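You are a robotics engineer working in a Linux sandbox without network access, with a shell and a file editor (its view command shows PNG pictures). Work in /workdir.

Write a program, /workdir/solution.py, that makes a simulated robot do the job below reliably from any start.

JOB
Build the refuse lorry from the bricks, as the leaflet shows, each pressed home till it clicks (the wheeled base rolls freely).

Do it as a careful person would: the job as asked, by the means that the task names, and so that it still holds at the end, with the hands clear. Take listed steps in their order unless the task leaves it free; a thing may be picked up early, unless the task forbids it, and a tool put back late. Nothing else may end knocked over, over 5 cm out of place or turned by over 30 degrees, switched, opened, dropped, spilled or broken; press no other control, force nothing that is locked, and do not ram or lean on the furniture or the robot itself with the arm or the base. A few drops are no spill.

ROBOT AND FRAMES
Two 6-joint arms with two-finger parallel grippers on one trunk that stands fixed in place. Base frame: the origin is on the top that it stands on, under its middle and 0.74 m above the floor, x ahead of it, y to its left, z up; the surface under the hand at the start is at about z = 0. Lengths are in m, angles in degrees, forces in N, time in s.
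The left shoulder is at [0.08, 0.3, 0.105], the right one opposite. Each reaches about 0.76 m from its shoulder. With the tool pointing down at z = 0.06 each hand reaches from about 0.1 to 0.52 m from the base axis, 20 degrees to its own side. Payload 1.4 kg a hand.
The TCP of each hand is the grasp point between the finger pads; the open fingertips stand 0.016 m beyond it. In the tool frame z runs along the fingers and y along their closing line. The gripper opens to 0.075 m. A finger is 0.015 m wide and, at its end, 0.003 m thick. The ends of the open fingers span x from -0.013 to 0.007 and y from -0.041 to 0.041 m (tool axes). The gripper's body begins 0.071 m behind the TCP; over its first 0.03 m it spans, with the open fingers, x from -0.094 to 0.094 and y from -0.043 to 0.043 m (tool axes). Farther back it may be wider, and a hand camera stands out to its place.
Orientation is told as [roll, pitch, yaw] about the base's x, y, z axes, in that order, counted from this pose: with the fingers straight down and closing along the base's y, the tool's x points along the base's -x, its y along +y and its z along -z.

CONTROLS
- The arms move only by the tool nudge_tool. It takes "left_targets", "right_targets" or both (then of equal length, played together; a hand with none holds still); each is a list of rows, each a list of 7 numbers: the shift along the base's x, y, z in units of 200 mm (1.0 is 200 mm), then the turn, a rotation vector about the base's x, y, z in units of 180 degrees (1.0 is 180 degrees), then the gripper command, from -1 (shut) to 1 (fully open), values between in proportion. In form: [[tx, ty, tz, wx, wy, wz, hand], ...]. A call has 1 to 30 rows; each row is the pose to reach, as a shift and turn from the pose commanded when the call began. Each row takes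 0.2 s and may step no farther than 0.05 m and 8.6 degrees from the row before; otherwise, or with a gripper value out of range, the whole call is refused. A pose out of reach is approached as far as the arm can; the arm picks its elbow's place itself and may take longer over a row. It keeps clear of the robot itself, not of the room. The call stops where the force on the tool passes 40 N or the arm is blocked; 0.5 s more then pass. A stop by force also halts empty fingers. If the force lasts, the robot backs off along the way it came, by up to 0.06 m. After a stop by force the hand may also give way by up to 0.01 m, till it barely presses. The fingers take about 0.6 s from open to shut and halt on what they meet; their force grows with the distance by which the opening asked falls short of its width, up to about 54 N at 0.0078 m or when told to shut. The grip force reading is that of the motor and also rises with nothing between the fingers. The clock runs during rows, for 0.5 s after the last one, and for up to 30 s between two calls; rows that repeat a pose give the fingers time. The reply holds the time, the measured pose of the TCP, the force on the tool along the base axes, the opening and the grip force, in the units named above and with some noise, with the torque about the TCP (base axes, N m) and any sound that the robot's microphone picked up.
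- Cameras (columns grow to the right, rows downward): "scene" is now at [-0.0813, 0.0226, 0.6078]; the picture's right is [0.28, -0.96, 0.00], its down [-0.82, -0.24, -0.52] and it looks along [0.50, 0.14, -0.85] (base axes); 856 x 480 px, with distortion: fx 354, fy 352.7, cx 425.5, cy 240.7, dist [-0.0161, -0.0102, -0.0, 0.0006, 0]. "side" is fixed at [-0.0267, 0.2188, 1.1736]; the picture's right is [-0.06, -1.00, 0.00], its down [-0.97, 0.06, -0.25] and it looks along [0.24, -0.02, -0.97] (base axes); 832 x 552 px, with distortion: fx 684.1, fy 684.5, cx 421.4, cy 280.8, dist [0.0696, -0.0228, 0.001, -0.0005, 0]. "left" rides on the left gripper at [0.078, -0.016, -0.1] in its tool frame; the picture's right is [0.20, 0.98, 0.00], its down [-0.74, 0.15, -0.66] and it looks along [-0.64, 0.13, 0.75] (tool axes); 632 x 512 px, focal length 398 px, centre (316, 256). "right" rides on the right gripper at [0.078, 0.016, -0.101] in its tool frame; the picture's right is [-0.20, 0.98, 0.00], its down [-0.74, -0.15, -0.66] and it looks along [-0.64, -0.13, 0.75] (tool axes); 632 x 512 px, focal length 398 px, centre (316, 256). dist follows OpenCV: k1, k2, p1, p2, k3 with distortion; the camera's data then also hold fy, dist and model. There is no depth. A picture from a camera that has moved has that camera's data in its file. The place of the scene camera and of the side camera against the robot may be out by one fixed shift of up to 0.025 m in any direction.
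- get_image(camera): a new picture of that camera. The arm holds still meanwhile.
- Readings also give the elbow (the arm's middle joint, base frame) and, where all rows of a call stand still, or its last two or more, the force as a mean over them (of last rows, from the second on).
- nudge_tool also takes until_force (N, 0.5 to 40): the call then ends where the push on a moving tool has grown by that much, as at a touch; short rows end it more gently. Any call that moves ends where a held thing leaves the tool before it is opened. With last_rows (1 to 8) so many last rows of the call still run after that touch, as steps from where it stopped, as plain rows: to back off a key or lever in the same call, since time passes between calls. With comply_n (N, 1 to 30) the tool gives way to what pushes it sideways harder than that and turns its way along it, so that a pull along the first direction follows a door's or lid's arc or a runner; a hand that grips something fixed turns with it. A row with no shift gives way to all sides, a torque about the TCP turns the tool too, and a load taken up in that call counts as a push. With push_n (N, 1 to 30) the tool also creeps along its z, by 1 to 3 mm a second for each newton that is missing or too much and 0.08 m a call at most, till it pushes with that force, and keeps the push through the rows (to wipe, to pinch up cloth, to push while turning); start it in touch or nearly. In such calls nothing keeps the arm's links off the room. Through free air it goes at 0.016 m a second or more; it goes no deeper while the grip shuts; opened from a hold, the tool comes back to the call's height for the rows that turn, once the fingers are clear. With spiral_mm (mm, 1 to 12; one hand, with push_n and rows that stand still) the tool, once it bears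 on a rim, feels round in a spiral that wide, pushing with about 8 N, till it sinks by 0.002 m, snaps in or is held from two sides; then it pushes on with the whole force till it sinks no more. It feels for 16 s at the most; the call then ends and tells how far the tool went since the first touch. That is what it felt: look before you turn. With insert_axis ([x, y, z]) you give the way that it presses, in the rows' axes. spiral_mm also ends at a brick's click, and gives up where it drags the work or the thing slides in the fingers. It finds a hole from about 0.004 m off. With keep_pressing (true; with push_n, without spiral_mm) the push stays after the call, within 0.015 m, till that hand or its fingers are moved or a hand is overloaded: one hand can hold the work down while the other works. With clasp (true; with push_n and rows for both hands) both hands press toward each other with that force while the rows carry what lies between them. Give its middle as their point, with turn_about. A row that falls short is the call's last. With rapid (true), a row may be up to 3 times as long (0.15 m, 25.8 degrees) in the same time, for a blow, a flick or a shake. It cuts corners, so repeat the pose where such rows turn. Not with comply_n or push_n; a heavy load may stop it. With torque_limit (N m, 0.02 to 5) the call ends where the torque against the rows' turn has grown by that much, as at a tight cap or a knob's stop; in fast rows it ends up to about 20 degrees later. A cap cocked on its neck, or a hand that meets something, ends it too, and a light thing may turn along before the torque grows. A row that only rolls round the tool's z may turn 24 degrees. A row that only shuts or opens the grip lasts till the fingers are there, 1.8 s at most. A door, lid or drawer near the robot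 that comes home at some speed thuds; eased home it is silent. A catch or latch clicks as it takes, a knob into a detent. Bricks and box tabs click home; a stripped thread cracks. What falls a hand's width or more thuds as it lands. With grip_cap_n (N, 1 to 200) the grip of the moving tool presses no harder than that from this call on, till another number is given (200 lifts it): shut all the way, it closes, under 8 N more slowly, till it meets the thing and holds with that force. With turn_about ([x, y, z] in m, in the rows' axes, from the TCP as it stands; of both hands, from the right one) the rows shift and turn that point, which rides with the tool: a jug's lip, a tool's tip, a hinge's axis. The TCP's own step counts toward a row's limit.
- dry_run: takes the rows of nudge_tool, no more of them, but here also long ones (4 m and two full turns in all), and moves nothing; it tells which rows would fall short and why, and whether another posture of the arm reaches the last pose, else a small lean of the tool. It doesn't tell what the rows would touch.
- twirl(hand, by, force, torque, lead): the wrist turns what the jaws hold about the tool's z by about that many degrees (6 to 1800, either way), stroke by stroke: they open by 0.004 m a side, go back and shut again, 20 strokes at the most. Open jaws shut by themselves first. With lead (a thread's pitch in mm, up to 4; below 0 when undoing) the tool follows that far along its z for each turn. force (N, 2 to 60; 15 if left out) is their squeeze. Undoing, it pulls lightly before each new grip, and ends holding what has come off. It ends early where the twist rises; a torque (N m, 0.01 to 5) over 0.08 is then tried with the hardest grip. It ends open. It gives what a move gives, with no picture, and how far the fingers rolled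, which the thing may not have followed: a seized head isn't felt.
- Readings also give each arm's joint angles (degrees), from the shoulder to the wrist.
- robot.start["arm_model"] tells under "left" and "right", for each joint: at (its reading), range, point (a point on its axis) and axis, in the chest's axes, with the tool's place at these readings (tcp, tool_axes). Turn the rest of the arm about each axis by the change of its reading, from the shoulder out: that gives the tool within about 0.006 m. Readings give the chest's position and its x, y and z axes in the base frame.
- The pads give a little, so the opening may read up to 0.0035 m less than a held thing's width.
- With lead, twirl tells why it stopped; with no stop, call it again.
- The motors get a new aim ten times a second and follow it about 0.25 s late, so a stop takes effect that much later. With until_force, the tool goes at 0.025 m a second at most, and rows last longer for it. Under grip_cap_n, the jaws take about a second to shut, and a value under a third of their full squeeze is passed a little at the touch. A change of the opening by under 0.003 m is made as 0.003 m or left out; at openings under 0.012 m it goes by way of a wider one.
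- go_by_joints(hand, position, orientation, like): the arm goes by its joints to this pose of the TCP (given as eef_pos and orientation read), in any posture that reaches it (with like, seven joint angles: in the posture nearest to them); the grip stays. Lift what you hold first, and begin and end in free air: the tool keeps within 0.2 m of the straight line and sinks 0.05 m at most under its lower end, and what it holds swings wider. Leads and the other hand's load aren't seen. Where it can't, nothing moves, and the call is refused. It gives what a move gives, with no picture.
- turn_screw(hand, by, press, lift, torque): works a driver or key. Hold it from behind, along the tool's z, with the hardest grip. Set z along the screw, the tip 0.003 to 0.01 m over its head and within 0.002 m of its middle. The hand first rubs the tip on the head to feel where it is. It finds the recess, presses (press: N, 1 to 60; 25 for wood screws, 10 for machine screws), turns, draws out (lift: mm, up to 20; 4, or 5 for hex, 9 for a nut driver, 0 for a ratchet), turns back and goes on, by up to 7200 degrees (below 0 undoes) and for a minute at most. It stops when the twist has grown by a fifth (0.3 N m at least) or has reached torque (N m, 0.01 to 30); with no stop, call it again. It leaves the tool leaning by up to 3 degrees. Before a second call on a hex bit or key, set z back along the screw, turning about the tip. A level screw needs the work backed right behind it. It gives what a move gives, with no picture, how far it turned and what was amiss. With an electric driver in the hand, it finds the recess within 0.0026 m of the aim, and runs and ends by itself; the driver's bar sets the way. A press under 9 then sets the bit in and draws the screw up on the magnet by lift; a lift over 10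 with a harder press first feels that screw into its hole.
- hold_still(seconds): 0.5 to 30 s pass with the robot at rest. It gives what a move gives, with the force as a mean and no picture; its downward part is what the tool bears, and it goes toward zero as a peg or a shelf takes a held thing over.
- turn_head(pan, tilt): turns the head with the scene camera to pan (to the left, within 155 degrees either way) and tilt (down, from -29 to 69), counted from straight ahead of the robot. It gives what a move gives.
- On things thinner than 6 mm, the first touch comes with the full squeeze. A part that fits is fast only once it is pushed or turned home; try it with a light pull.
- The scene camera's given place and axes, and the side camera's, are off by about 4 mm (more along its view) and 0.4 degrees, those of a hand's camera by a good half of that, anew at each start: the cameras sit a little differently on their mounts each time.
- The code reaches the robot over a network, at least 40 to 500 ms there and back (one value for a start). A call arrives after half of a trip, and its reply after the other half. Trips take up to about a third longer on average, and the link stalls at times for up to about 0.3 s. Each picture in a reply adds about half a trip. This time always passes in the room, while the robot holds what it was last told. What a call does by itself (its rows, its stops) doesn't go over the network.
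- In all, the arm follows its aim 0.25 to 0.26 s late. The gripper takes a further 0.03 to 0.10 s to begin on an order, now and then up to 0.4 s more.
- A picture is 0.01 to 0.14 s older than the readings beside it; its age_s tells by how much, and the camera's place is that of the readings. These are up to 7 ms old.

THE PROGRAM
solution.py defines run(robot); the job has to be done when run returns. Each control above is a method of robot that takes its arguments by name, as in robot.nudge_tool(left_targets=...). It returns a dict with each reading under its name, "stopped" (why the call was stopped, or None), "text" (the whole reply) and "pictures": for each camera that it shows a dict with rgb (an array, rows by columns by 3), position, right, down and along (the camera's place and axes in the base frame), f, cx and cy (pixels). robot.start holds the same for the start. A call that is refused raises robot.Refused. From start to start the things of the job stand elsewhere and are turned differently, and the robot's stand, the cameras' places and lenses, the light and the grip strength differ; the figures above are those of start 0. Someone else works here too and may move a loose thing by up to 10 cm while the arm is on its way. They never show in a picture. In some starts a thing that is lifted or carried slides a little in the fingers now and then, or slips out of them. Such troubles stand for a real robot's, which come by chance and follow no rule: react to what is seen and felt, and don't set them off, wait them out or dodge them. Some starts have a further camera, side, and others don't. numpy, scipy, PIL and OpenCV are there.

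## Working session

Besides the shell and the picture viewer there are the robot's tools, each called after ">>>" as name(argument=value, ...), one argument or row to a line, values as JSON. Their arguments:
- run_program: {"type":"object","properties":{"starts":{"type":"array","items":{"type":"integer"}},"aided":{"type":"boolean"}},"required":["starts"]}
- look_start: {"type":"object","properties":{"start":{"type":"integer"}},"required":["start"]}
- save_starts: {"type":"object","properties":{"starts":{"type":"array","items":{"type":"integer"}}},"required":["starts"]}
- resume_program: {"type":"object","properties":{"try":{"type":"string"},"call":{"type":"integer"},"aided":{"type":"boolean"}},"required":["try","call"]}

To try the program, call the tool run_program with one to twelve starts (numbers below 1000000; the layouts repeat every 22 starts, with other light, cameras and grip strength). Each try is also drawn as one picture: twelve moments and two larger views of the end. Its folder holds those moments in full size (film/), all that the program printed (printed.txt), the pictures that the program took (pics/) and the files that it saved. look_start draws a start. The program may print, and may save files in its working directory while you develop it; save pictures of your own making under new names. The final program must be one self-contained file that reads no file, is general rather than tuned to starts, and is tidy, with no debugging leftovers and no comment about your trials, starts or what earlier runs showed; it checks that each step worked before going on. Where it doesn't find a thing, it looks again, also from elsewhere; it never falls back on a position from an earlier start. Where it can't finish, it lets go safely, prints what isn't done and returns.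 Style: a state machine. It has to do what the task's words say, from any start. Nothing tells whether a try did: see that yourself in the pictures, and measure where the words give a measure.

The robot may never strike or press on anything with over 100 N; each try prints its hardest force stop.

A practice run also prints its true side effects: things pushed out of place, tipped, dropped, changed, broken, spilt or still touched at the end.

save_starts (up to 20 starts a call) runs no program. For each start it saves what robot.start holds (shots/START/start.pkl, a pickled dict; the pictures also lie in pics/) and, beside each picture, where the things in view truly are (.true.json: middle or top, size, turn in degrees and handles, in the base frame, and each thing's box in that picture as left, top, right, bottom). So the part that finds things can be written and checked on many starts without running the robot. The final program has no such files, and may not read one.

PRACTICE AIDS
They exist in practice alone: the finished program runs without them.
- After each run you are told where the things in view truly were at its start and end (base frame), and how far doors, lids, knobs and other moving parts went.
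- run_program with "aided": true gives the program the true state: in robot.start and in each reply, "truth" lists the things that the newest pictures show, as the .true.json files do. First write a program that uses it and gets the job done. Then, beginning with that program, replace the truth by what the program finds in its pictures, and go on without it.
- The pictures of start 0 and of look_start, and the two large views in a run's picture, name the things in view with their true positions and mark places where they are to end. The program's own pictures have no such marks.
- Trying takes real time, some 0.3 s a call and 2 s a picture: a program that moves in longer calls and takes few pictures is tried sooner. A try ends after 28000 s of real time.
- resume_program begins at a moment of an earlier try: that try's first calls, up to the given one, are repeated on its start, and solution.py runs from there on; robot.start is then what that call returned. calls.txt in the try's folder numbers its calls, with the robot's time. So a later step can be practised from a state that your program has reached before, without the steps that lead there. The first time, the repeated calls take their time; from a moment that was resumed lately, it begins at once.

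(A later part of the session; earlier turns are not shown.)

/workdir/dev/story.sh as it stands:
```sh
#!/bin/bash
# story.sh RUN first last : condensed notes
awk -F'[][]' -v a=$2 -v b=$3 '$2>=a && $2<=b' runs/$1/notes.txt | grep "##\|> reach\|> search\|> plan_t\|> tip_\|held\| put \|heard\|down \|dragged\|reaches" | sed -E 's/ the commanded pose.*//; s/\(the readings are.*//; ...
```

>>> run_program(
  starts=[300,301,302,303,304,305,306,307,308,309,310,311],
)

```text
start 300: the program ran to its end; ended at 1622 s after 1033 calls; force stops 1, the hardest at 40 N; side effects: none; picture: runs/058_start300/film.png
truly, at the start (base frame, m): dark grey wheeled base middle [0.371, 0.271, 0.018], turned -131.0 degrees; green two-by-four brick middle [0.605, 0.546, 0.012], turned 131.0 degrees; green two-by-four brick middle [0.307, 0.144, 0.012], turned 164.0 degrees; black two-by-four building plate middle [0.389, -0.091, 0.005], turned -67.0 degrees; black two-by-four building plate middle [0.435, -0.213, 0.005], turned 26.0 degrees; orange two-by-four brick middle [0.25, 0.47, 0.012], turned -143.0 degrees; white two-by-four building plate middle [0.223, 0.661, 0.005], turned -19.0 degrees; white two-by-four building plate middle [0.46, 0.601, 0.005], turned 64.0 degrees; green two-by-four brick middle [0.43, 0.439, 0.012], turned -41.0 degrees; green two-by-four brick middle [0.231, 0.757, 0.012], turned 65.0 degrees; green two-by-four sloped brick middle [0.233, 0.042, 0.012], turned -170.0 degrees; green two-by-four brick middle [0.469, 0.012, 0.012], turned -125.0 degrees; orange one-by-four brick middle [0.355, 0.575, 0.012], turned 177.0 degrees; orange one-by-four brick middle [0.141, 0.255, 0.012], turned 114.0 degrees; white one-by-four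 window frame middle [0.382, 0.737, 0.021], turned -134.0 degrees; grey two-by-four building tile middle [0.217, 0.538, 0.003], turned 8.0 degrees
truly, at the end (base frame, m): dark grey wheeled base middle [0.356, 0.276, 0.018], turned -97.0 degrees; green two-by-four brick middle [0.354, 0.26, 0.089], turned -7.0 degrees; green two-by-four brick middle [0.34, 0.278, 0.044], turned -97.0 degrees; black two-by-four building plate middle [0.362, 0.323, 0.037], turned 173.0 degrees; black two-by-four building plate middle [0.35, 0.228, 0.037], turned 173.0 degrees; orange two-by-four brick middle [0.35, 0.228, 0.05], turned -7.0 degrees; white two-by-four building plate middle [0.354, 0.26, 0.057], turned 173.0 degrees; white two-by-four building plate middle [0.358, 0.291, 0.057], turned 173.0 degrees; green two-by-four brick middle [0.372, 0.274, 0.044], turned -97.0 degrees; green two-by-four brick middle [0.372, 0.274, 0.069], turned -97.0 degrees; green two-by-four sloped brick middle [0.358, 0.291, 0.089], turned 83.0 degrees; green two-by-four brick middle [0.34, 0.278, 0.069], turned -97.0 degrees; orange one-by-four brick middle [0.351, 0.236, 0.069], turned -7.0 degrees; orange one-by-four brick middle [0.351, 0.236, 0.089], turned 173.0 degrees; white one-by-four window frame middle [0.349, 0.22, 0.079], turned -7.0 degrees; grey two-by-four building tile middle [0.354, 0.26, 0.099], turned 173.0 degrees
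[151] bring: the left arm fell short: stopped in row 4 (left hand): the held
[152] The black plate has fallen.
[190] descend: the fingers did not get down beside the black plate
[314] put_down: the left arm fell short: stopped in row 5 (left hand): the h
[315] The white plate has fallen.
[608] bring: the orange 1x4 brick sits badly in the fingers
[779] bring: the left arm fell short: stopped in row 5 (left hand): the held
[780] The orange plate has fallen.
[867] The blue 2x2 brick has fallen.
[958] bring: the yellow tile sits badly in the fingers
placed 20 clicks 20 calls 1033 cpu 59

start 301: the program ran to its end; ended at 1629 s after 947 calls; force stops 0; side effects: none; picture: runs/058_start301/film.png
truly, at the start (base frame, m): dark grey wheeled base middle [0.294, -0.088, 0.018], turned -76.0 degrees; green two-by-four brick middle [0.611, 0.204, 0.012], turned -71.0 degrees; green two-by-four brick middle [0.451, -0.175, 0.012], turned 95.0 degrees; black two-by-four building plate middle [0.209, -0.239, 0.005], turned -172.0 degrees; black two-by-four building plate middle [0.46, -0.454, 0.005], turned -9.0 degrees; orange two-by-four brick middle [0.285, -0.394, 0.012], turned -143.0 degrees; white two-by-four building plate middle [0.107, -0.029, 0.005], turned -71.0 degrees; white two-by-four building plate middle [0.157, 0.225, 0.005], turned -2.0 degrees; green two-by-four brick middle [0.423, 0.352, 0.012], turned -113.0 degrees; green two-by-four brick middle [0.243, 0.237, 0.012], turned 1.0 degrees; green two-by-four sloped brick middle [0.195, -0.46, 0.012], turned 125.0 degrees; green two-by-four brick middle [0.347, -0.309, 0.012], turned 167.0 degrees; orange one-by-four brick middle [0.19, -0.04, 0.012], turned 71.0 degrees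; orange one-by-four brick middle [0.404, 0.086, 0.012], turned -28.0 degrees; white one-by-four window frame middle [0.202, 0.386, 0.021], turned -139.0 degrees; grey two-by-four building tile middle [0.415, 0.0, 0.003], turned -142.0 degrees
truly, at the end (base frame, m): dark grey wheeled base middle [0.29, -0.075, 0.018], turned -60.0 degrees; green two-by-four brick middle [0.304, -0.067, 0.069], turned 120.0 degrees; green two-by-four brick middle [0.304, -0.067, 0.044], turned 120.0 degrees; black two-by-four building plate middle [0.266, -0.033, 0.037], turned -150.0 degrees; black two-by-four building plate middle [0.314, -0.116, 0.037], turned 30.0 degrees; orange two-by-four brick middle [0.314, -0.116, 0.05], turned -150.0 degrees; white two-by-four building plate middle [0.298, -0.089, 0.057], turned -150.0 degrees; white two-by-four building plate middle [0.282, -0.061, 0.057], turned 30.0 degrees; green two-by-four brick middle [0.298, -0.089, 0.089], turned 30.0 degrees; green two-by-four brick middle [0.276, -0.083, 0.069], turned -60.0 degrees; green two-by-four sloped brick middle [0.282, -0.061, 0.089], turned 120.0 degrees; green two-by-four brick middle [0.276, -0.083, 0.044], turned -60.0 degrees; orange one-by-four brick middle [0.31, -0.109, 0.069], turned -150.0 degrees; orange one-by-four brick middle [0.31, -0.109, 0.089], turned -150.0 degrees; white one-by-four window frame middle [0.318, -0.123, 0.079], turned 30.0 degrees; grey two-by-four building tile middle [0.298, -0.089, 0.099], turned 30.0 degrees
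placed 20 clicks 20 calls 947 cpu 53

start 302: the program ran to its end; ended at 1174 s after 692 calls; force stops 3, the hardest at 49 N; side effects: none; picture: runs/058_start302/film.png
truly, at the start (base frame, m): dark grey wheeled base middle [0.338, 0.242, 0.018], turned -127.0 degrees; green two-by-four brick middle [0.465, 0.439, 0.012], turned -139.0 degrees; green two-by-four brick middle [0.355, -0.225, 0.012], turned 5.0 degrees; black two-by-four building plate middle [0.36, 0.015, 0.005], turned 35.0 degrees; black two-by-four building plate middle [0.114, 0.105, 0.005], turned 103.0 degrees; orange two-by-four brick middle [0.495, -0.179, 0.012], turned -116.0 degrees; white two-by-four building plate middle [0.474, 0.29, 0.005], turned -158.0 degrees; white two-by-four building plate middle [0.262, 0.447, 0.005], turned -74.0 degrees; green two-by-four brick middle [0.341, 0.618, 0.012], turned -176.0 degrees; green two-by-four brick middle [0.208, 0.759, 0.012], turned 148.0 degrees; green two-by-four sloped brick middle [0.06, -0.084, 0.012], turned 118.0 degrees; green two-by-four brick middle [0.193, -0.039, 0.012], turned 171.0 degrees; orange one-by-four brick middle [0.618, 0.654, 0.012], turned 95.0 degrees; orange one-by-four brick middle [0.217, 0.567, 0.012], turned -40.0 degrees; white one-by-four window frame middle [0.108, 0.399, 0.021], turned 78.0 degrees; grey two-by-four building tile middle [0.376, 0.405, 0.003], turned 60.0 degrees
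truly, at the end (base frame, m): dark grey wheeled base middle [0.332, 0.245, 0.018], turned -102.0 degrees; green two-by-four brick middle [0.317, 0.248, 0.044], turned 78.0 degrees; green two-by-four brick middle [0.348, 0.241, 0.069], turned 78.0 degrees; black two-by-four building plate middle [0.342, 0.292, 0.037], turned 168.0 degrees; black two-by-four building plate middle [0.322, 0.198, 0.037], turned 168.0 degrees; orange two-by-four brick middle [0.322, 0.198, 0.05], turned -12.0 degrees; white two-by-four building plate middle [0.329, 0.229, 0.056], turned -12.0 degrees; white two-by-four building plate middle [0.336, 0.26, 0.056], turned -12.0 degrees; green two-by-four brick middle [0.348, 0.241, 0.044], turned 78.0 degrees; green two-by-four brick middle [0.329, 0.229, 0.089], turned 168.0 degrees; green two-by-four sloped brick middle [0.336, 0.26, 0.089], turned 78.0 degrees; green two-by-four brick middle [0.317, 0.248, 0.069], turned -102.0 degrees; orange one-by-four brick middle [0.324, 0.205, 0.089], turned -12.0 degrees; orange one-by-four brick middle [0.324, 0.205, 0.069], turned 168.0 degrees; white one-by-four window frame middle [0.109, 0.399, 0.021], turned 78.0 degrees; grey two-by-four building tile middle [0.376, 0.405, 0.003], turned 60.0 degrees
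[629] grip: the window frame is stuck fast
[638] descend: the left arm fell short: out of reach
[650] grip: the window frame is stuck fast
[657] reach: the left arm has no free way
[663] reach: the left arm has no free way
[672] choose_part: no hand can get at the window frame
placed 13 clicks 13 calls 692 cpu 45

start 303: the program ran to its end; ended at 1468 s after 856 calls; force stops 0; side effects: none; picture: runs/058_start303/film.png
truly, at the start (base frame, m): dark grey wheeled base middle [0.375, 0.217, 0.018], turned 91.0 degrees; green two-by-four brick middle [0.475, 0.246, 0.012], turned 130.0 degrees; green two-by-four brick middle [0.487, 0.169, 0.012], turned 166.0 degrees; black two-by-four building plate middle [0.253, 0.034, 0.005], turned 136.0 degrees; black two-by-four building plate middle [0.201, -0.038, 0.005], turned 2.0 degrees; orange two-by-four brick middle [0.219, 0.153, 0.012], turned -76.0 degrees; white two-by-four building plate middle [0.605, 0.595, 0.005], turned -63.0 degrees; white two-by-four building plate middle [0.336, 0.448, 0.005], turned 18.0 degrees; green two-by-four brick middle [0.527, 0.488, 0.012], turned -97.0 degrees; green two-by-four brick middle [0.178, 0.322, 0.012], turned 178.0 degrees; green two-by-four sloped brick middle [0.093, 0.154, 0.012], turned -91.0 degrees; green two-by-four brick middle [0.282, -0.18, 0.012], turned -42.0 degrees; orange one-by-four brick middle [0.243, 0.28, 0.012], turned -79.0 degrees; orange one-by-four brick middle [0.148, 0.538, 0.012], turned 9.0 degrees; white one-by-four window frame middle [0.274, 0.679, 0.021], turned -173.0 degrees; grey two-by-four building tile middle [0.382, 0.35, 0.003], turned 71.0 degrees
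truly, at the end (base frame, m): dark grey wheeled base middle [0.358, 0.271, 0.018], turned 84.0 degrees; green two-by-four brick middle [0.374, 0.27, 0.044], turned 84.0 degrees; green two-by-four brick middle [0.342, 0.273, 0.044], turned 84.0 degrees; black two-by-four building plate middle [0.363, 0.319, 0.037], turned -6.0 degrees; black two-by-four building plate middle [0.353, 0.224, 0.037], turned -6.0 degrees; orange two-by-four brick middle [0.353, 0.224, 0.05], turned 174.0 degrees; white two-by-four building plate middle [0.359, 0.287, 0.057], turned -6.0 degrees; white two-by-four building plate middle [0.356, 0.255, 0.057], turned 174.0 degrees; green two-by-four brick middle [0.374, 0.27, 0.069], turned -96.0 degrees; green two-by-four brick middle [0.342, 0.273, 0.069], turned 84.0 degrees; green two-by-four sloped brick middle [0.359, 0.287, 0.089], turned 84.0 degrees; green two-by-four brick middle [0.356, 0.255, 0.089], turned -6.0 degrees; orange one-by-four brick middle [0.354, 0.231, 0.089], turned -6.0 degrees; orange one-by-four brick middle [0.354, 0.231, 0.069], turned 174.0 degrees; white one-by-four window frame middle [0.352, 0.216, 0.079], turned -6.0 degrees; grey two-by-four building tile middle [0.356, 0.255, 0.099], turned 174.0 degrees
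[428] reach: the left arm has no free way
[434] reach: the left arm has no free way
placed 20 clicks 20 calls 856 cpu 47

start 304: the program ran to its end; ended at 1436 s after 910 calls; force stops 0; side effects: none; picture: runs/058_start304/film.png
truly, at the start (base frame, m): dark grey wheeled base middle [0.258, 0.106, 0.018], turned 115.0 degrees; green two-by-four brick middle [0.353, 0.358, 0.012], turned 131.0 degrees; green two-by-four brick middle [-0.022, -0.115, 0.012], turned 139.0 degrees; black two-by-four building plate middle [0.183, -0.287, 0.005], turned -24.0 degrees; black two-by-four building plate middle [0.268, -0.167, 0.005], turned 85.0 degrees; orange two-by-four brick middle [0.351, -0.027, 0.012], turned 41.0 degrees; white two-by-four building plate middle [0.365, 0.266, 0.005], turned -180.0 degrees; white two-by-four building plate middle [0.196, 0.316, 0.005], turned -155.0 degrees; green two-by-four brick middle [0.472, 0.498, 0.012], turned 48.0 degrees; green two-by-four brick middle [0.122, 0.057, 0.012], turned -173.0 degrees; green two-by-four sloped brick middle [0.105, -0.137, 0.012], turned 128.0 degrees; green two-by-four brick middle [0.461, -0.24, 0.012], turned 34.0 degrees; orange one-by-four brick middle [0.266, 0.481, 0.012], turned -43.0 degrees; orange one-by-four brick middle [0.375, 0.13, 0.012], turned 68.0 degrees; white one-by-four window frame middle [0.432, 0.368, 0.021], turned 99.0 degrees; grey two-by-four building tile middle [0.505, 0.385, 0.003], turned -106.0 degrees
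truly, at the end (base frame, m): dark grey wheeled base middle [0.306, 0.129, 0.018], turned 54.0 degrees; green two-by-four brick middle [0.293, 0.138, 0.044], turned 54.0 degrees; green two-by-four brick middle [0.296, 0.116, 0.089], turned 144.0 degrees; black two-by-four building plate middle [0.277, 0.09, 0.037], turned -36.0 degrees; black two-by-four building plate middle [0.334, 0.167, 0.037], turned -36.0 degrees; orange two-by-four brick middle [0.277, 0.09, 0.05], turned 144.0 degrees; white two-by-four building plate middle [0.296, 0.116, 0.057], turned -36.0 degrees; white two-by-four building plate middle [0.315, 0.142, 0.057], turned -36.0 degrees; green two-by-four brick middle [0.318, 0.119, 0.044], turned 54.0 degrees; green two-by-four brick middle [0.318, 0.119, 0.069], turned 54.0 degrees; green two-by-four sloped brick middle [0.315, 0.142, 0.089], turned 54.0 degrees; green two-by-four brick middle [0.293, 0.138, 0.069], turned -126.0 degrees; orange one-by-four brick middle [0.282, 0.096, 0.089], turned 144.0 degrees; orange one-by-four brick middle [0.282, 0.096, 0.069], turned -36.0 degrees; white one-by-four window frame middle [0.272, 0.084, 0.079], turned -36.0 degrees; grey two-by-four building tile middle [0.296, 0.116, 0.099], turned 144.0 degrees
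placed 20 clicks 20 calls 910 cpu 53

start 305: the program ran to its end; ended at 1679 s after 991 calls; force stops 0; side effects: none; picture: runs/058_start305/film.png
truly, at the start (base frame, m): dark grey wheeled base middle [0.32, -0.024, 0.018], turned 33.0 degrees; green two-by-four brick middle [0.289, 0.303, 0.012], turned -103.0 degrees; green two-by-four brick middle [0.178, -0.036, 0.012], turned 139.0 degrees; black two-by-four building plate middle [0.231, -0.302, 0.005], turned -87.0 degrees; black two-by-four building plate middle [0.433, -0.273, 0.005], turned 92.0 degrees; orange two-by-four brick middle [0.115, -0.477, 0.012], turned -121.0 degrees; white two-by-four building plate middle [0.189, 0.05, 0.005], turned -179.0 degrees; white two-by-four building plate middle [0.216, 0.184, 0.005], turned 88.0 degrees; green two-by-four brick middle [0.168, 0.258, 0.012], turned 10.0 degrees; green two-by-four brick middle [0.404, 0.153, 0.012], turned -172.0 degrees; green two-by-four sloped brick middle [0.146, -0.263, 0.012], turned 161.0 degrees; green two-by-four brick middle [0.302, -0.507, 0.012], turned 38.0 degrees; orange one-by-four brick middle [0.536, 0.258, 0.012], turned 17.0 degrees; orange one-by-four brick middle [0.434, 0.079, 0.012], turned -166.0 degrees; white one-by-four window frame middle [0.394, 0.284, 0.021], turned -69.0 degrees; grey two-by-four building tile middle [0.073, 0.113, 0.003], turned 62.0 degrees
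truly, at the end (base frame, m): dark grey wheeled base middle [0.331, -0.133, 0.018], turned -59.0 degrees; green two-by-four brick middle [0.339, -0.147, 0.089], turned 31.0 degrees; green two-by-four brick middle [0.317, -0.141, 0.044], turned 121.0 degrees; black two-by-four building plate middle [0.356, -0.174, 0.037], turned 31.0 degrees; black two-by-four building plate middle [0.307, -0.092, 0.037], turned 31.0 degrees; orange two-by-four brick middle [0.356, -0.174, 0.05], turned -149.0 degrees; white two-by-four building plate middle [0.339, -0.147, 0.057], turned 31.0 degrees; white two-by-four building plate middle [0.323, -0.119, 0.057], turned 31.0 degrees; green two-by-four brick middle [0.345, -0.125, 0.069], turned -59.0 degrees; green two-by-four brick middle [0.317, -0.141, 0.069], turned 121.0 degrees; green two-by-four sloped brick middle [0.323, -0.119, 0.089], turned 121.0 degrees; green two-by-four brick middle [0.345, -0.125, 0.044], turned 121.0 degrees; orange one-by-four brick middle [0.352, -0.168, 0.089], turned 31.0 degrees; orange one-by-four brick middle [0.352, -0.168, 0.069], turned 31.0 degrees; white one-by-four window frame middle [0.36, -0.181, 0.079], turned 31.0 degrees; grey two-by-four building tile middle [0.339, -0.147, 0.099], turned 31.0 degrees
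[565] bring: the orange 1x4 brick sits badly in the fingers
[630] bring: the orange 1x4 brick sits badly in the fingers
[691] bring: the window frame sits badly in the fingers
[727] reach: the left arm has no free way
[730] reach: the left arm has no free way
placed 20 clicks 20 calls 991 cpu 57

start 306: the program ran to its end; ended at 1490 s after 929 calls; force stops 0; side effects: none; picture: runs/058_start306/film.png
truly, at the start (base frame, m): dark grey wheeled base middle [0.397, 0.307, 0.018], turned 150.0 degrees; green two-by-four brick middle [0.259, 0.398, 0.012], turned 81.0 degrees; green two-by-four brick middle [0.439, 0.169, 0.012], turned 121.0 degrees; black two-by-four building plate middle [0.333, 0.115, 0.005], turned -74.0 degrees; black two-by-four building plate middle [0.108, 0.0, 0.005], turned 127.0 degrees; orange two-by-four brick middle [0.387, -0.253, 0.012], turned -103.0 degrees; white two-by-four building plate middle [0.212, 0.564, 0.005], turned -48.0 degrees; white two-by-four building plate middle [0.487, 0.437, 0.005], turned -85.0 degrees; green two-by-four brick middle [0.482, 0.691, 0.012], turned -89.0 degrees; green two-by-four brick middle [0.162, 0.447, 0.012], turned 0.0 degrees; green two-by-four sloped brick middle [0.447, 0.059, 0.012], turned -172.0 degrees; green two-by-four brick middle [0.332, -0.003, 0.012], turned 148.0 degrees; orange one-by-four brick middle [0.15, 0.655, 0.012], turned 89.0 degrees; orange one-by-four brick middle [0.491, 0.556, 0.012], turned -72.0 degrees; white one-by-four window frame middle [0.352, 0.531, 0.021], turned -64.0 degrees; grey two-by-four building tile middle [0.171, 0.282, 0.003], turned 168.0 degrees
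truly, at the end (base frame, m): dark grey wheeled base middle [0.377, 0.298, 0.018], turned 102.0 degrees; green two-by-four brick middle [0.393, 0.301, 0.069], turned -78.0 degrees; green two-by-four brick middle [0.361, 0.294, 0.044], turned 102.0 degrees; black two-by-four building plate middle [0.367, 0.345, 0.037], turned 12.0 degrees; black two-by-four building plate middle [0.387, 0.251, 0.037], turned -168.0 degrees; orange two-by-four brick middle [0.387, 0.251, 0.05], turned 12.0 degrees; white two-by-four building plate middle [0.38, 0.282, 0.057], turned -168.0 degrees; white two-by-four building plate middle [0.373, 0.314, 0.057], turned -167.0 degrees; green two-by-four brick middle [0.38, 0.282, 0.089], turned -167.0 degrees; green two-by-four brick middle [0.393, 0.301, 0.044], turned -78.0 degrees; green two-by-four sloped brick middle [0.374, 0.314, 0.089], turned 102.0 degrees; green two-by-four brick middle [0.361, 0.294, 0.069], turned -78.0 degrees; orange one-by-four brick middle [0.386, 0.259, 0.069], turned -167.0 degrees; orange one-by-four brick middle [0.386, 0.259, 0.089], turned -167.0 degrees; white one-by-four window frame middle [0.389, 0.243, 0.079], turned -167.0 degrees; grey two-by-four building tile middle [0.38, 0.282, 0.099], turned -167.0 degrees
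[635] descend: the fingers did not get down beside the grey tile
[642] reach: the left arm has no free way
[795] reach: the blue 2x2 brick is not where it was
[810] descend: the way to the blue 2x2 brick is no longer free
placed 20 clicks 20 calls 929 cpu 54

start 307: the program ran to its end; ended at 1484 s after 957 calls; force stops 0; side effects: none; picture: runs/058_start307/film.png
truly, at the start (base frame, m): dark grey wheeled base middle [0.412, 0.217, 0.018], turned -106.0 degrees; green two-by-four brick middle [0.46, 0.343, 0.012], turned -69.0 degrees; green two-by-four brick middle [0.224, -0.185, 0.012], turned -103.0 degrees; black two-by-four building plate middle [0.514, 0.187, 0.005], turned -85.0 degrees; black two-by-four building plate middle [0.21, 0.125, 0.005], turned 136.0 degrees; orange two-by-four brick middle [0.481, -0.001, 0.012], turned 98.0 degrees; white two-by-four building plate middle [0.627, 0.633, 0.005], turned 164.0 degrees; white two-by-four building plate middle [0.299, 0.34, 0.005], turned -44.0 degrees; green two-by-four brick middle [0.402, 0.712, 0.012], turned 18.0 degrees; green two-by-four brick middle [0.501, 0.526, 0.012], turned 51.0 degrees; green two-by-four sloped brick middle [0.381, -0.155, 0.012], turned 171.0 degrees; green two-by-four brick middle [0.378, 0.037, 0.012], turned 60.0 degrees; orange one-by-four brick middle [0.427, 0.464, 0.012], turned -71.0 degrees; orange one-by-four brick middle [0.275, 0.213, 0.012], turned 63.0 degrees; white one-by-four window frame middle [0.323, 0.729, 0.021], turned 121.0 degrees; grey two-by-four building tile middle [0.276, 0.425, 0.003], turned -35.0 degrees
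truly, at the end (base frame, m): dark grey wheeled base middle [0.411, 0.212, 0.018], turned -107.0 degrees; green two-by-four brick middle [0.396, 0.216, 0.044], turned -107.0 degrees; green two-by-four brick middle [0.427, 0.207, 0.069], turned 73.0 degrees; black two-by-four building plate middle [0.425, 0.258, 0.037], turned -17.0 degrees; black two-by-four building plate middle [0.397, 0.166, 0.037], turned 163.0 degrees; orange two-by-four brick middle [0.397, 0.166, 0.05], turned 163.0 degrees; white two-by-four building plate middle [0.416, 0.227, 0.057], turned -17.0 degrees; white two-by-four building plate middle [0.407, 0.197, 0.057], turned 163.0 degrees; green two-by-four brick middle [0.407, 0.197, 0.089], turned 163.0 degrees; green two-by-four brick middle [0.396, 0.216, 0.069], turned -107.0 degrees; green two-by-four sloped brick middle [0.416, 0.227, 0.089], turned 73.0 degrees; green two-by-four brick middle [0.427, 0.207, 0.044], turned 73.0 degrees; orange one-by-four brick middle [0.4, 0.174, 0.069], turned 163.0 degrees; orange one-by-four brick middle [0.4, 0.174, 0.089], turned 163.0 degrees; white one-by-four window frame middle [0.395, 0.158, 0.079], turned 163.0 degrees; grey two-by-four building tile middle [0.407, 0.196, 0.099], turned 163.0 degrees
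[284] descend: the fingers did not get down beside the white plate
[763] descend: the way to the blue 2x2 brick is no longer free
[772] descend: the blue 2x2 brick is not where it was
placed 20 clicks 20 calls 957 cpu 51

start 308: the program ran to its end; ended at 1787 s after 957 calls; force stops 0; side effects: none; picture: runs/058_start308/film.png
truly, at the start (base frame, m): dark grey wheeled base middle [0.351, 0.19, 0.018], turned 114.0 degrees; green two-by-four brick middle [0.255, 0.603, 0.012], turned -91.0 degrees; green two-by-four brick middle [0.35, 0.018, 0.012], turned -77.0 degrees; black two-by-four building plate middle [0.113, -0.093, 0.005], turned 135.0 degrees; black two-by-four building plate middle [0.42, -0.242, 0.005], turned 108.0 degrees; orange two-by-four brick middle [0.206, 0.135, 0.012], turned 98.0 degrees; white two-by-four building plate middle [0.195, 0.364, 0.005], turned -78.0 degrees; white two-by-four building plate middle [0.387, 0.694, 0.005], turned 111.0 degrees; green two-by-four brick middle [0.462, 0.745, 0.012], turned 119.0 degrees; green two-by-four brick middle [0.476, 0.385, 0.012], turned 104.0 degrees; green two-by-four sloped brick middle [0.48, 0.112, 0.012], turned -131.0 degrees; green two-by-four brick middle [0.07, 0.169, 0.012], turned 23.0 degrees; orange one-by-four brick middle [0.496, 0.55, 0.012], turned 103.0 degrees; orange one-by-four brick middle [0.127, 0.642, 0.012], turned -109.0 degrees; white one-by-four window frame middle [0.322, 0.515, 0.021], turned -163.0 degrees; grey two-by-four building tile middle [0.493, 0.196, 0.003], turned 122.0 degrees
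truly, at the end (base frame, m): dark grey wheeled base middle [0.348, 0.221, 0.018], turned 73.0 degrees; green two-by-four brick middle [0.363, 0.216, 0.044], turned 73.0 degrees; green two-by-four brick middle [0.333, 0.225, 0.044], turned -107.0 degrees; black two-by-four building plate middle [0.362, 0.267, 0.037], turned -17.0 degrees; black two-by-four building plate middle [0.334, 0.175, 0.037], turned 163.0 degrees; orange two-by-four brick middle [0.334, 0.175, 0.05], turned 163.0 degrees; white two-by-four building plate middle [0.343, 0.206, 0.057], turned -17.0 degrees; white two-by-four building plate middle [0.353, 0.236, 0.057], turned -17.0 degrees; green two-by-four brick middle [0.363, 0.216, 0.069], turned 73.0 degrees; green two-by-four brick middle [0.333, 0.225, 0.069], turned -107.0 degrees; green two-by-four sloped brick middle [0.353, 0.236, 0.089], turned 73.0 degrees; green two-by-four brick middle [0.343, 0.205, 0.089], turned -17.0 degrees; orange one-by-four brick middle [0.336, 0.183, 0.089], turned -17.0 degrees; orange one-by-four brick middle [0.336, 0.183, 0.069], turned -17.0 degrees; white one-by-four window frame middle [0.332, 0.167, 0.079], turned -17.0 degrees; grey two-by-four building tile middle [0.343, 0.205, 0.099], turned -17.0 degrees
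[116] bring: the left arm fell short: stopped in row 15 (left hand): the hel
[117] The green 2x4 brick has fallen.
[124] reach: the green 2x4 brick is not where it was
[133] reach: the green 2x4 brick is not where it was
[186] descend: the way to the black plate is no longer free
[199] put_down: there is no room for the black plate
[244] reach: the black plate is not where it was
[272] bring: the black plate sits badly in the fingers
[483] reach: the left arm has no free way
[489] reach: the left arm has no free way
placed 20 clicks 20 calls 957 cpu 65

start 309: the program ran to its end; ended at 1717 s after 927 calls; force stops 0; side effects: none; picture: runs/058_start309/film.png
truly, at the start (base frame, m): dark grey wheeled base middle [0.312, 0.204, 0.018], turned -79.0 degrees; green two-by-four brick middle [0.472, 0.394, 0.012], turned 81.0 degrees; green two-by-four brick middle [0.368, -0.266, 0.012], turned -136.0 degrees; black two-by-four building plate middle [0.497, -0.07, 0.005], turned 36.0 degrees; black two-by-four building plate middle [0.334, -0.006, 0.005], turned 175.0 degrees; orange two-by-four brick middle [0.439, 0.04, 0.012], turned -11.0 degrees; white two-by-four building plate middle [0.66, 0.659, 0.005], turned 67.0 degrees; white two-by-four building plate middle [0.321, 0.693, 0.005], turned 170.0 degrees; green two-by-four brick middle [0.416, 0.67, 0.012], turned 62.0 degrees; green two-by-four brick middle [0.189, 0.637, 0.012], turned -4.0 degrees; green two-by-four sloped brick middle [0.223, -0.148, 0.012], turned 93.0 degrees; green two-by-four brick middle [0.131, -0.052, 0.012], turned -127.0 degrees; orange one-by-four brick middle [0.184, 0.358, 0.012], turned -43.0 degrees; orange one-by-four brick middle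 [0.58, 0.57, 0.012], turned -118.0 degrees; white one-by-four window frame middle [0.409, 0.34, 0.021], turned -120.0 degrees; grey two-by-four building tile middle [0.28, 0.382, 0.003], turned 155.0 degrees
truly, at the end (base frame, m): dark grey wheeled base middle [0.344, 0.213, 0.018], turned -108.0 degrees; green two-by-four brick middle [0.359, 0.208, 0.044], turned -108.0 degrees; green two-by-four brick middle [0.339, 0.198, 0.089], turned -18.0 degrees; black two-by-four building plate middle [0.33, 0.167, 0.037], turned -18.0 degrees; black two-by-four building plate middle [0.359, 0.259, 0.037], turned -18.0 degrees; orange two-by-four brick middle [0.33, 0.167, 0.05], turned 162.0 degrees; white two-by-four building plate middle [0.349, 0.228, 0.057], turned -18.0 degrees; white two-by-four building plate middle [0.339, 0.198, 0.057], turned 162.0 degrees; green two-by-four brick middle [0.36, 0.208, 0.069], turned -108.0 degrees; green two-by-four brick middle [0.329, 0.218, 0.044], turned -108.0 degrees; green two-by-four sloped brick middle [0.349, 0.228, 0.089], turned 72.0 degrees; green two-by-four brick middle [0.329, 0.218, 0.069], turned -108.0 degrees; orange one-by-four brick middle [0.332, 0.175, 0.069], turned 162.0 degrees; orange one-by-four brick middle [0.332, 0.175, 0.089], turned -18.0 degrees; white one-by-four window frame middle [0.327, 0.16, 0.079], turned -18.0 degrees; grey two-by-four building tile middle [0.339, 0.198, 0.099], turned -18.0 degrees
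placed 20 clicks 20 calls 927 cpu 49

start 310: the program ran to its end; ended at 1641 s after 773 calls; force stops 2, the hardest at 40 N; side effects: none; picture: runs/058_start310/film.png
truly, at the start (base frame, m): dark grey wheeled base middle [0.397, 0.287, 0.018], turned 26.0 degrees; green two-by-four brick middle [0.421, 0.443, 0.012], turned -129.0 degrees; green two-by-four brick middle [0.197, 0.075, 0.012], turned -141.0 degrees; black two-by-four building plate middle [0.313, -0.247, 0.005], turned -27.0 degrees; black two-by-four building plate middle [0.22, -0.031, 0.005], turned 110.0 degrees; orange two-by-four brick middle [0.448, 0.048, 0.012], turned -118.0 degrees; white two-by-four building plate middle [0.154, 0.594, 0.005], turned -69.0 degrees; white two-by-four building plate middle [0.288, 0.623, 0.005], turned 170.0 degrees; green two-by-four brick middle [0.427, 0.581, 0.012], turned 167.0 degrees; green two-by-four brick middle [0.129, 0.674, 0.012], turned 168.0 degrees; green two-by-four sloped brick middle [0.389, 0.163, 0.012], turned 105.0 degrees; green two-by-four brick middle [0.057, -0.093, 0.012], turned -72.0 degrees; orange one-by-four brick middle [0.298, 0.471, 0.012], turned -141.0 degrees; orange one-by-four brick middle [0.601, 0.555, 0.012], turned -51.0 degrees; white one-by-four window frame middle [0.422, 0.753, 0.021], turned -137.0 degrees; grey two-by-four building tile middle [0.449, 0.661, 0.003], turned -81.0 degrees
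truly, at the end (base frame, m): dark grey wheeled base middle [0.372, 0.307, 0.018], turned 96.0 degrees; green two-by-four brick middle [0.356, 0.306, 0.044], turned 96.0 degrees; green two-by-four brick middle [0.388, 0.309, 0.044], turned -84.0 degrees; black two-by-four building plate middle [0.377, 0.26, 0.037], turned 6.0 degrees; black two-by-four building plate middle [0.368, 0.355, 0.037], turned 6.0 degrees; orange two-by-four brick middle [0.377, 0.26, 0.05], turned -174.0 degrees; white two-by-four building plate middle [0.371, 0.323, 0.057], turned 6.0 degrees; white two-by-four building plate middle [0.374, 0.292, 0.057], turned 6.0 degrees; green two-by-four brick middle [0.388, 0.309, 0.069], turned 96.0 degrees; green two-by-four brick middle [0.356, 0.306, 0.069], turned 96.0 degrees; green two-by-four sloped brick middle [0.371, 0.323, 0.089], turned 96.0 degrees; green two-by-four brick middle [0.374, 0.291, 0.089], turned -174.0 degrees; orange one-by-four brick middle [0.376, 0.267, 0.07], turned 6.0 degrees; orange one-by-four brick middle [0.601, 0.555, 0.012], turned -51.0 degrees; white one-by-four window frame middle [0.422, 0.753, 0.021], turned -137.0 degrees; grey two-by-four building tile middle [0.449, 0.661, 0.003], turned -81.0 degrees
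[244] reach: the orange 2x4 brick is not where it was
[432] reach: the right arm has no free way
[503] inspect: the orange 1x4 brick is not in its place
CAP
placed 11 clicks 11 calls 774 cpu 64

start 311: the program ran to its end; ended at 1507 s after 973 calls; force stops 0; side effects: none; picture: runs/058_start311/film.png
truly, at the start (base frame, m): dark grey wheeled base middle [0.338, 0.219, 0.018], turned 156.0 degrees; green two-by-four brick middle [0.278, 0.4, 0.012], turned 142.0 degrees; green two-by-four brick middle [0.321, -0.02, 0.012], turned -172.0 degrees; black two-by-four building plate middle [0.161, -0.142, 0.005], turned -177.0 degrees; black two-by-four building plate middle [0.398, 0.056, 0.005], turned 168.0 degrees; orange two-by-four brick middle [0.25, -0.117, 0.012], turned 105.0 degrees; white two-by-four building plate middle [0.254, 0.542, 0.005], turned -111.0 degrees; white two-by-four building plate middle [0.141, 0.41, 0.005], turned 4.0 degrees; green two-by-four brick middle [0.175, 0.667, 0.012], turned 179.0 degrees; green two-by-four brick middle [0.162, 0.245, 0.012], turned -62.0 degrees; green two-by-four sloped brick middle [0.181, 0.129, 0.012], turned -19.0 degrees; green two-by-four brick middle [0.1, 0.143, 0.012], turned 104.0 degrees; orange one-by-four brick middle [0.346, 0.492, 0.012], turned 178.0 degrees; orange one-by-four brick middle [0.152, 0.489, 0.012], turned -10.0 degrees; white one-by-four window frame middle [0.537, 0.47, 0.021], turned -94.0 degrees; grey two-by-four building tile middle [0.475, 0.597, 0.003], turned 45.0 degrees
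truly, at the end (base frame, m): dark grey wheeled base middle [0.353, 0.237, 0.018], turned 72.0 degrees; green two-by-four brick middle [0.369, 0.232, 0.044], turned 72.0 degrees; green two-by-four brick middle [0.338, 0.242, 0.069], turned -108.0 degrees; black two-by-four building plate middle [0.338, 0.191, 0.037], turned 162.0 degrees; black two-by-four building plate middle [0.368, 0.282, 0.037], turned -18.0 degrees; orange two-by-four brick middle [0.338, 0.191, 0.05], turned 162.0 degrees; white two-by-four building plate middle [0.348, 0.221, 0.057], turned -18.0 degrees; white two-by-four building plate middle [0.358, 0.252, 0.057], turned -18.0 degrees; green two-by-four brick middle [0.348, 0.221, 0.089], turned 162.0 degrees; green two-by-four brick middle [0.338, 0.242, 0.044], turned -108.0 degrees; green two-by-four sloped brick middle [0.358, 0.252, 0.089], turned 72.0 degrees; green two-by-four brick middle [0.369, 0.232, 0.069], turned -108.0 degrees; orange one-by-four brick middle [0.341, 0.199, 0.069], turned -18.0 degrees; orange one-by-four brick middle [0.341, 0.199, 0.089], turned 162.0 degrees; white one-by-four window frame middle [0.336, 0.184, 0.079], turned 162.0 degrees; grey two-by-four building tile middle [0.348, 0.221, 0.099], turned 162.0 degrees
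[257] reach: the left arm has no free way
[291] reach: the left arm has no free way
[301] descend: the left arm fell short: out of reach
[422] descend: the left arm fell short: out of reach
placed 20 clicks 20 calls 973 cpu 53
```

```bash
cd /workdir; awk -F'[][]' '$2>=470 && $2<=560' runs/058_start310/notes.txt | cut -c1-190 | grep -v flick; bash dev/story.sh 058_start310 560 780 | head -30
```

```text
[471] > decide 33
[471] > inspect 33
[473]   inspect 0.76 0.82 278 True
[473] ## Step 6: the green 2x4 brick is in its place.
[473] > decide 34
[473] > choose_part 34
[473] > reach 34 left orange 1x4 brick [ 0.3   0.47 38.27]  tilt 0 w 0.064 to None
[475] > descend 34
[477] poised [ 1.5  1.2  1.6 -0.2 -0.1  0. ]
[477] trimmed [ 1.5  1.2  1.6 -0.2 -0.1  0. ]
[478] down [ 0.7  1.   0.7 -0.1 -0.1  0.2] [ 0.   0.5 -0.2]
[478] > grip 34
[481] held 0.0625 0.79 [0.5 1.4 0.1 0.8 0.  0. ]
[481] > bring 34
[484]   over [ 0.38 -0.34 -0.23 -0.26  0.13 -0.04] (0.81, 0.44, 0.67, 0.85)
[484] > lower 34
[486] > align 34
[487]   align [0.27 2.84 0.08] h 3.3 [-0.3  0.8] (0.74, 0.4, 0.7, 0.5)
[489]   align [-0.99  0.19  0.06] h 4.0 [-0.2  1.7] (0.74, 0.41, 0.65, 0.43)
[491]   align [-0.01  0.19  0.1 ] h 3.9 [-0.   1.6] (0.74, 0.41, 0.66, 0.47)
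[491] > press 35
[493]   at [ 0.6  0.1  4.1 -0.7  2.5 -0.1] (0.72, 0.41, 0.65, 0.22)
[494]   lean 25 11 [ 0.5 -1.1 24.4] [ 0.   -1.33  1.48 -1.15  0.34  0.13]
[494]   sank 3.9
[495]   lean 34 11 [ 1.2  0.4 30.9] [-0.05 -0.83  1.82 -1.39  0.22 -0.21]
[495]   sank 8.0
[496]   lean 36 11 [ 0.7 -0.1 32.9] [-0.02 -0.81  1.86 -1.46  0.22 -0.14]
[496]   sank 8.3
[496]   rock
[497] !! nudge_tool ['t: 887.0', "left joints allow a turn about the tool's z of: [40.0, -200.0]", 'stops so far: 2, the hardest at 40 N', 'stopped in row 4 (left hand): the force on the too
[499]   at [ 0.4  0.2 -0.7  0.4  1.5 -0.2] (0.72, 0.42, 0.0, 0.0)
[499] > release 35
[501] > decide 35
[501] > inspect 35
[503]   inspect 0.73 0.42 164 True
[503] ## inspect: the orange 1x4 brick is not in its place
[503] > recover 35
[503] > search 35
[583] > plan_tipping
[583] > reach left wheeled base [ 0.38 0.3 -84.62] tilt 0 w 0.064 to [ 0.38 0.3 -84.62]
[589] down [-0.1 -0.1 -0.3 0.4 -0.2 0. ] [-0.5 0.6 1.4]
[592] held 0.0631 0.62 [-0.4 -0.5 -0.3 0.2 0.7 -0. ]
[592] > tip_out
[600] > put_down 46
[603] put [ 2.2 -2. 0.4 0.6 0.6 -0.1] [-0.7 0. 6.4]
[606] > search
[742] > plan_tipping
[742] > reach left wheeled base [ 0.37 0.31 -84.51] tilt 0 w 0.064 to [ 0.37 0.31 -84.51]
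[748] down [ 1.7 -0.6 1.1 0.1 0.1 -0.2] [-0.1 -0.4 0.5]
[751] held 0.0631 0.62 [ 0.2 -0.7 0.5 -0.1 0.5 -0. ]
[751] > tip_out
[759] > put_down 62
[762] put [ 2.9 -1. 0.4 0.7 0.7 0.2] [-0.2 -0.5 7. ]
[765] > search
```

```bash
cd /workdir; cat dev/pics.py; grep -h "inspect " runs/049_*/notes.txt runs/058_*/notes.txt | grep -v "> insp" | awk '{print $3,$4,$5}' | sort -k2 -n | head -30
```

```text
import sys,os;sys.path.insert(0,os.path.dirname(__file__));from draw import *
def pics(run):
    """call number -> picture path"""
    calls=[l.split() for l in open(run+'/calls.txt') if l[0].isdigit()]
    nums=[int(c[0]) for c in calls if c[3]=='get_image']
    fs=sorted(glob.glob(run+'/pics/*.png'),key=lambda f:int(os.path.basename(f).split('_')[0]))
    fs=[f for f in fs if not os.path.basename(f).startswith('000_')]
    return dict(zip(nums[::-1],fs[::-1]))
def readings(run,f):
    side=f.split('_')[-1][:-4];S=pickle.load(open(f"shots/{int(run.split('start')[1])%22}/start.pkl",'rb'))
    foot=np.r_[S['arm_model'][side]['point'][0][:2],S['chest position'][2]]
    roll,pitch,yaw=np.array(S[side+'_orientation'])*DEG
    mount=inv(pose(rz(yaw)@ry(pitch)@rx(roll)@DOWN,S[side+'_eef_pos']))@camera_pose(S['pictures'][side])
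    return inverse(camera_pose(load(f))@inv(mount),foot)
if __name__=='__main__':
    # pics.py run first last [step] [cols] [scale]: contact sheet of the pictures of these calls
    run=sys.argv[1];P=pics(run);a=[float(x) for x in sys.argv[2:]]+[None]*3;ims=[]
    for n in [n for n in sorted(P) if a[0]<=n<=a[1]][::int(a[2] or 1)]:
        im=cv2.imread(P[n])[:,:,::-1].copy();s=a[4] or 1;im=cv2.resize((255*(im/255.)**0.8).astype(np.uint8),None,fx=s,fy=s,interpolation=cv2.INTER_AREA)
        cv2.putText(im,str(n),(5,20),0,0.7,(255,0,0),2);ims.append(im)
    sheet(ims,int(a[3] or 3),'dev/t.png')
0.38 0.26 292
0.73 0.42 164
0.76 0.61 139
0.75 0.66 137
0.74 0.68 138
0.78 0.69 291
0.77 0.71 292
0.79 0.72 179
0.82 0.72 291
0.75 0.73 179
0.77 0.73 101
0.77 0.73 67
0.79 0.73 282
0.79 0.73 291
0.81 0.73 291
0.74 0.75 270
0.74 0.75 67
0.75 0.75 142
0.77 0.75 265
0.77 0.75 269
0.77 0.75 71
0.78 0.75 67
0.81 0.75 254
0.73 0.76 179
0.73 0.76 271
0.76 0.76 136
0.76 0.76 272
0.78 0.76 143
0.78 0.76 143
0.79 0.76 270
```

```bash
cd /workdir; python3 dev/pics.py runs/058_start310 491 503 1 2 1.0; grep "^\[497" runs/058_start310/notes.txt | cut -c150-700; grep -B14 "inspect 0.38 0.26" runs/049_*/notes.txt runs/058_*/notes.txt | cut -c1-170; grep -A8 "inspect 0.38 0.26" runs/049_*/notes.txt runs/058_*/notes.txt | cut -c1-170
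```

```text
n row 4 (left hand): the force on the tool passed its limit at 40 N (the readings are from after the stop); the commanded pose is now the measured one']
runs/049_start137/notes.txt-[451] > lower 27
runs/049_start137/notes.txt-[453] > align 27
runs/049_start137/notes.txt-[454]   align [-0.92  0.73  0.1 ] h 3.5 [-0.2  0.1] (0.91, 0.47, 0.86, 0.89)
runs/049_start137/notes.txt-[456]     flick [-0.21  0.23  0.  ] [-0.21  0.15  0.01] [0.83 1.15 1.  ]
runs/049_start137/notes.txt-[456]   align [-0.1   0.22  0.1 ] h 3.3 [-0.1  0.3] (0.9, 0.47, 0.86, 0.89)
runs/049_start137/notes.txt-[456] > press 27
runs/049_start137/notes.txt-[458]   at [-0.3  0.1  3.8 -0.7  0.2 -0.2] (0.91, 0.47, 0.87, 0.89)
runs/049_start137/notes.txt-[459]    nudge_tool ['heard: click']
runs/049_start137/notes.txt-[459]   lean 25 10 [ 0.3  0.  25. ] [-0.   -1.34  1.98 -1.76  0.12 -0.01]
runs/049_start137/notes.txt-[459]   sank 6.6
runs/049_start137/notes.txt-[460]   lean 33 10 [ 1.1 -1.1 32.1] [ 0.13 -0.87  2.23 -1.9   0.25 -0.03]
runs/049_start137/notes.txt-[460]   sank 10.4
runs/049_start137/notes.txt-[461] > release 28
runs/049_start137/notes.txt-[463] > inspect 28
runs/049_start137/notes.txt:[465]   inspect 0.38 0.26 292 True
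runs/049_start137/notes.txt:[465]   inspect 0.38 0.26 292 True
runs/049_start137/notes.txt-[465] ## Step 6: the green sloped brick is in its place.
runs/049_start137/notes.txt-[465] > decide 28
runs/049_start137/notes.txt-[465] > reach 28 left green 2x4 brick [  0.38   0.6  143.68] tilt 0 w 0.032 to [ 0.25  0.55 53.31]
runs/049_start137/notes.txt-[467] > descend 28
runs/049_start137/notes.txt-[469] poised [ 0.2 -0.4 -2.7  0.2 -0.1  0.3]
runs/049_start137/notes.txt-[469] trimmed [ 0.2 -0.4 -2.7  0.2 -0.1  0.3]
runs/049_start137/notes.txt-[470] down [-0.4  0.3 -1.6  0.  -0.1  0.2] [0.1 0.6 0.6]
runs/049_start137/notes.txt-[470] > grip 28
```

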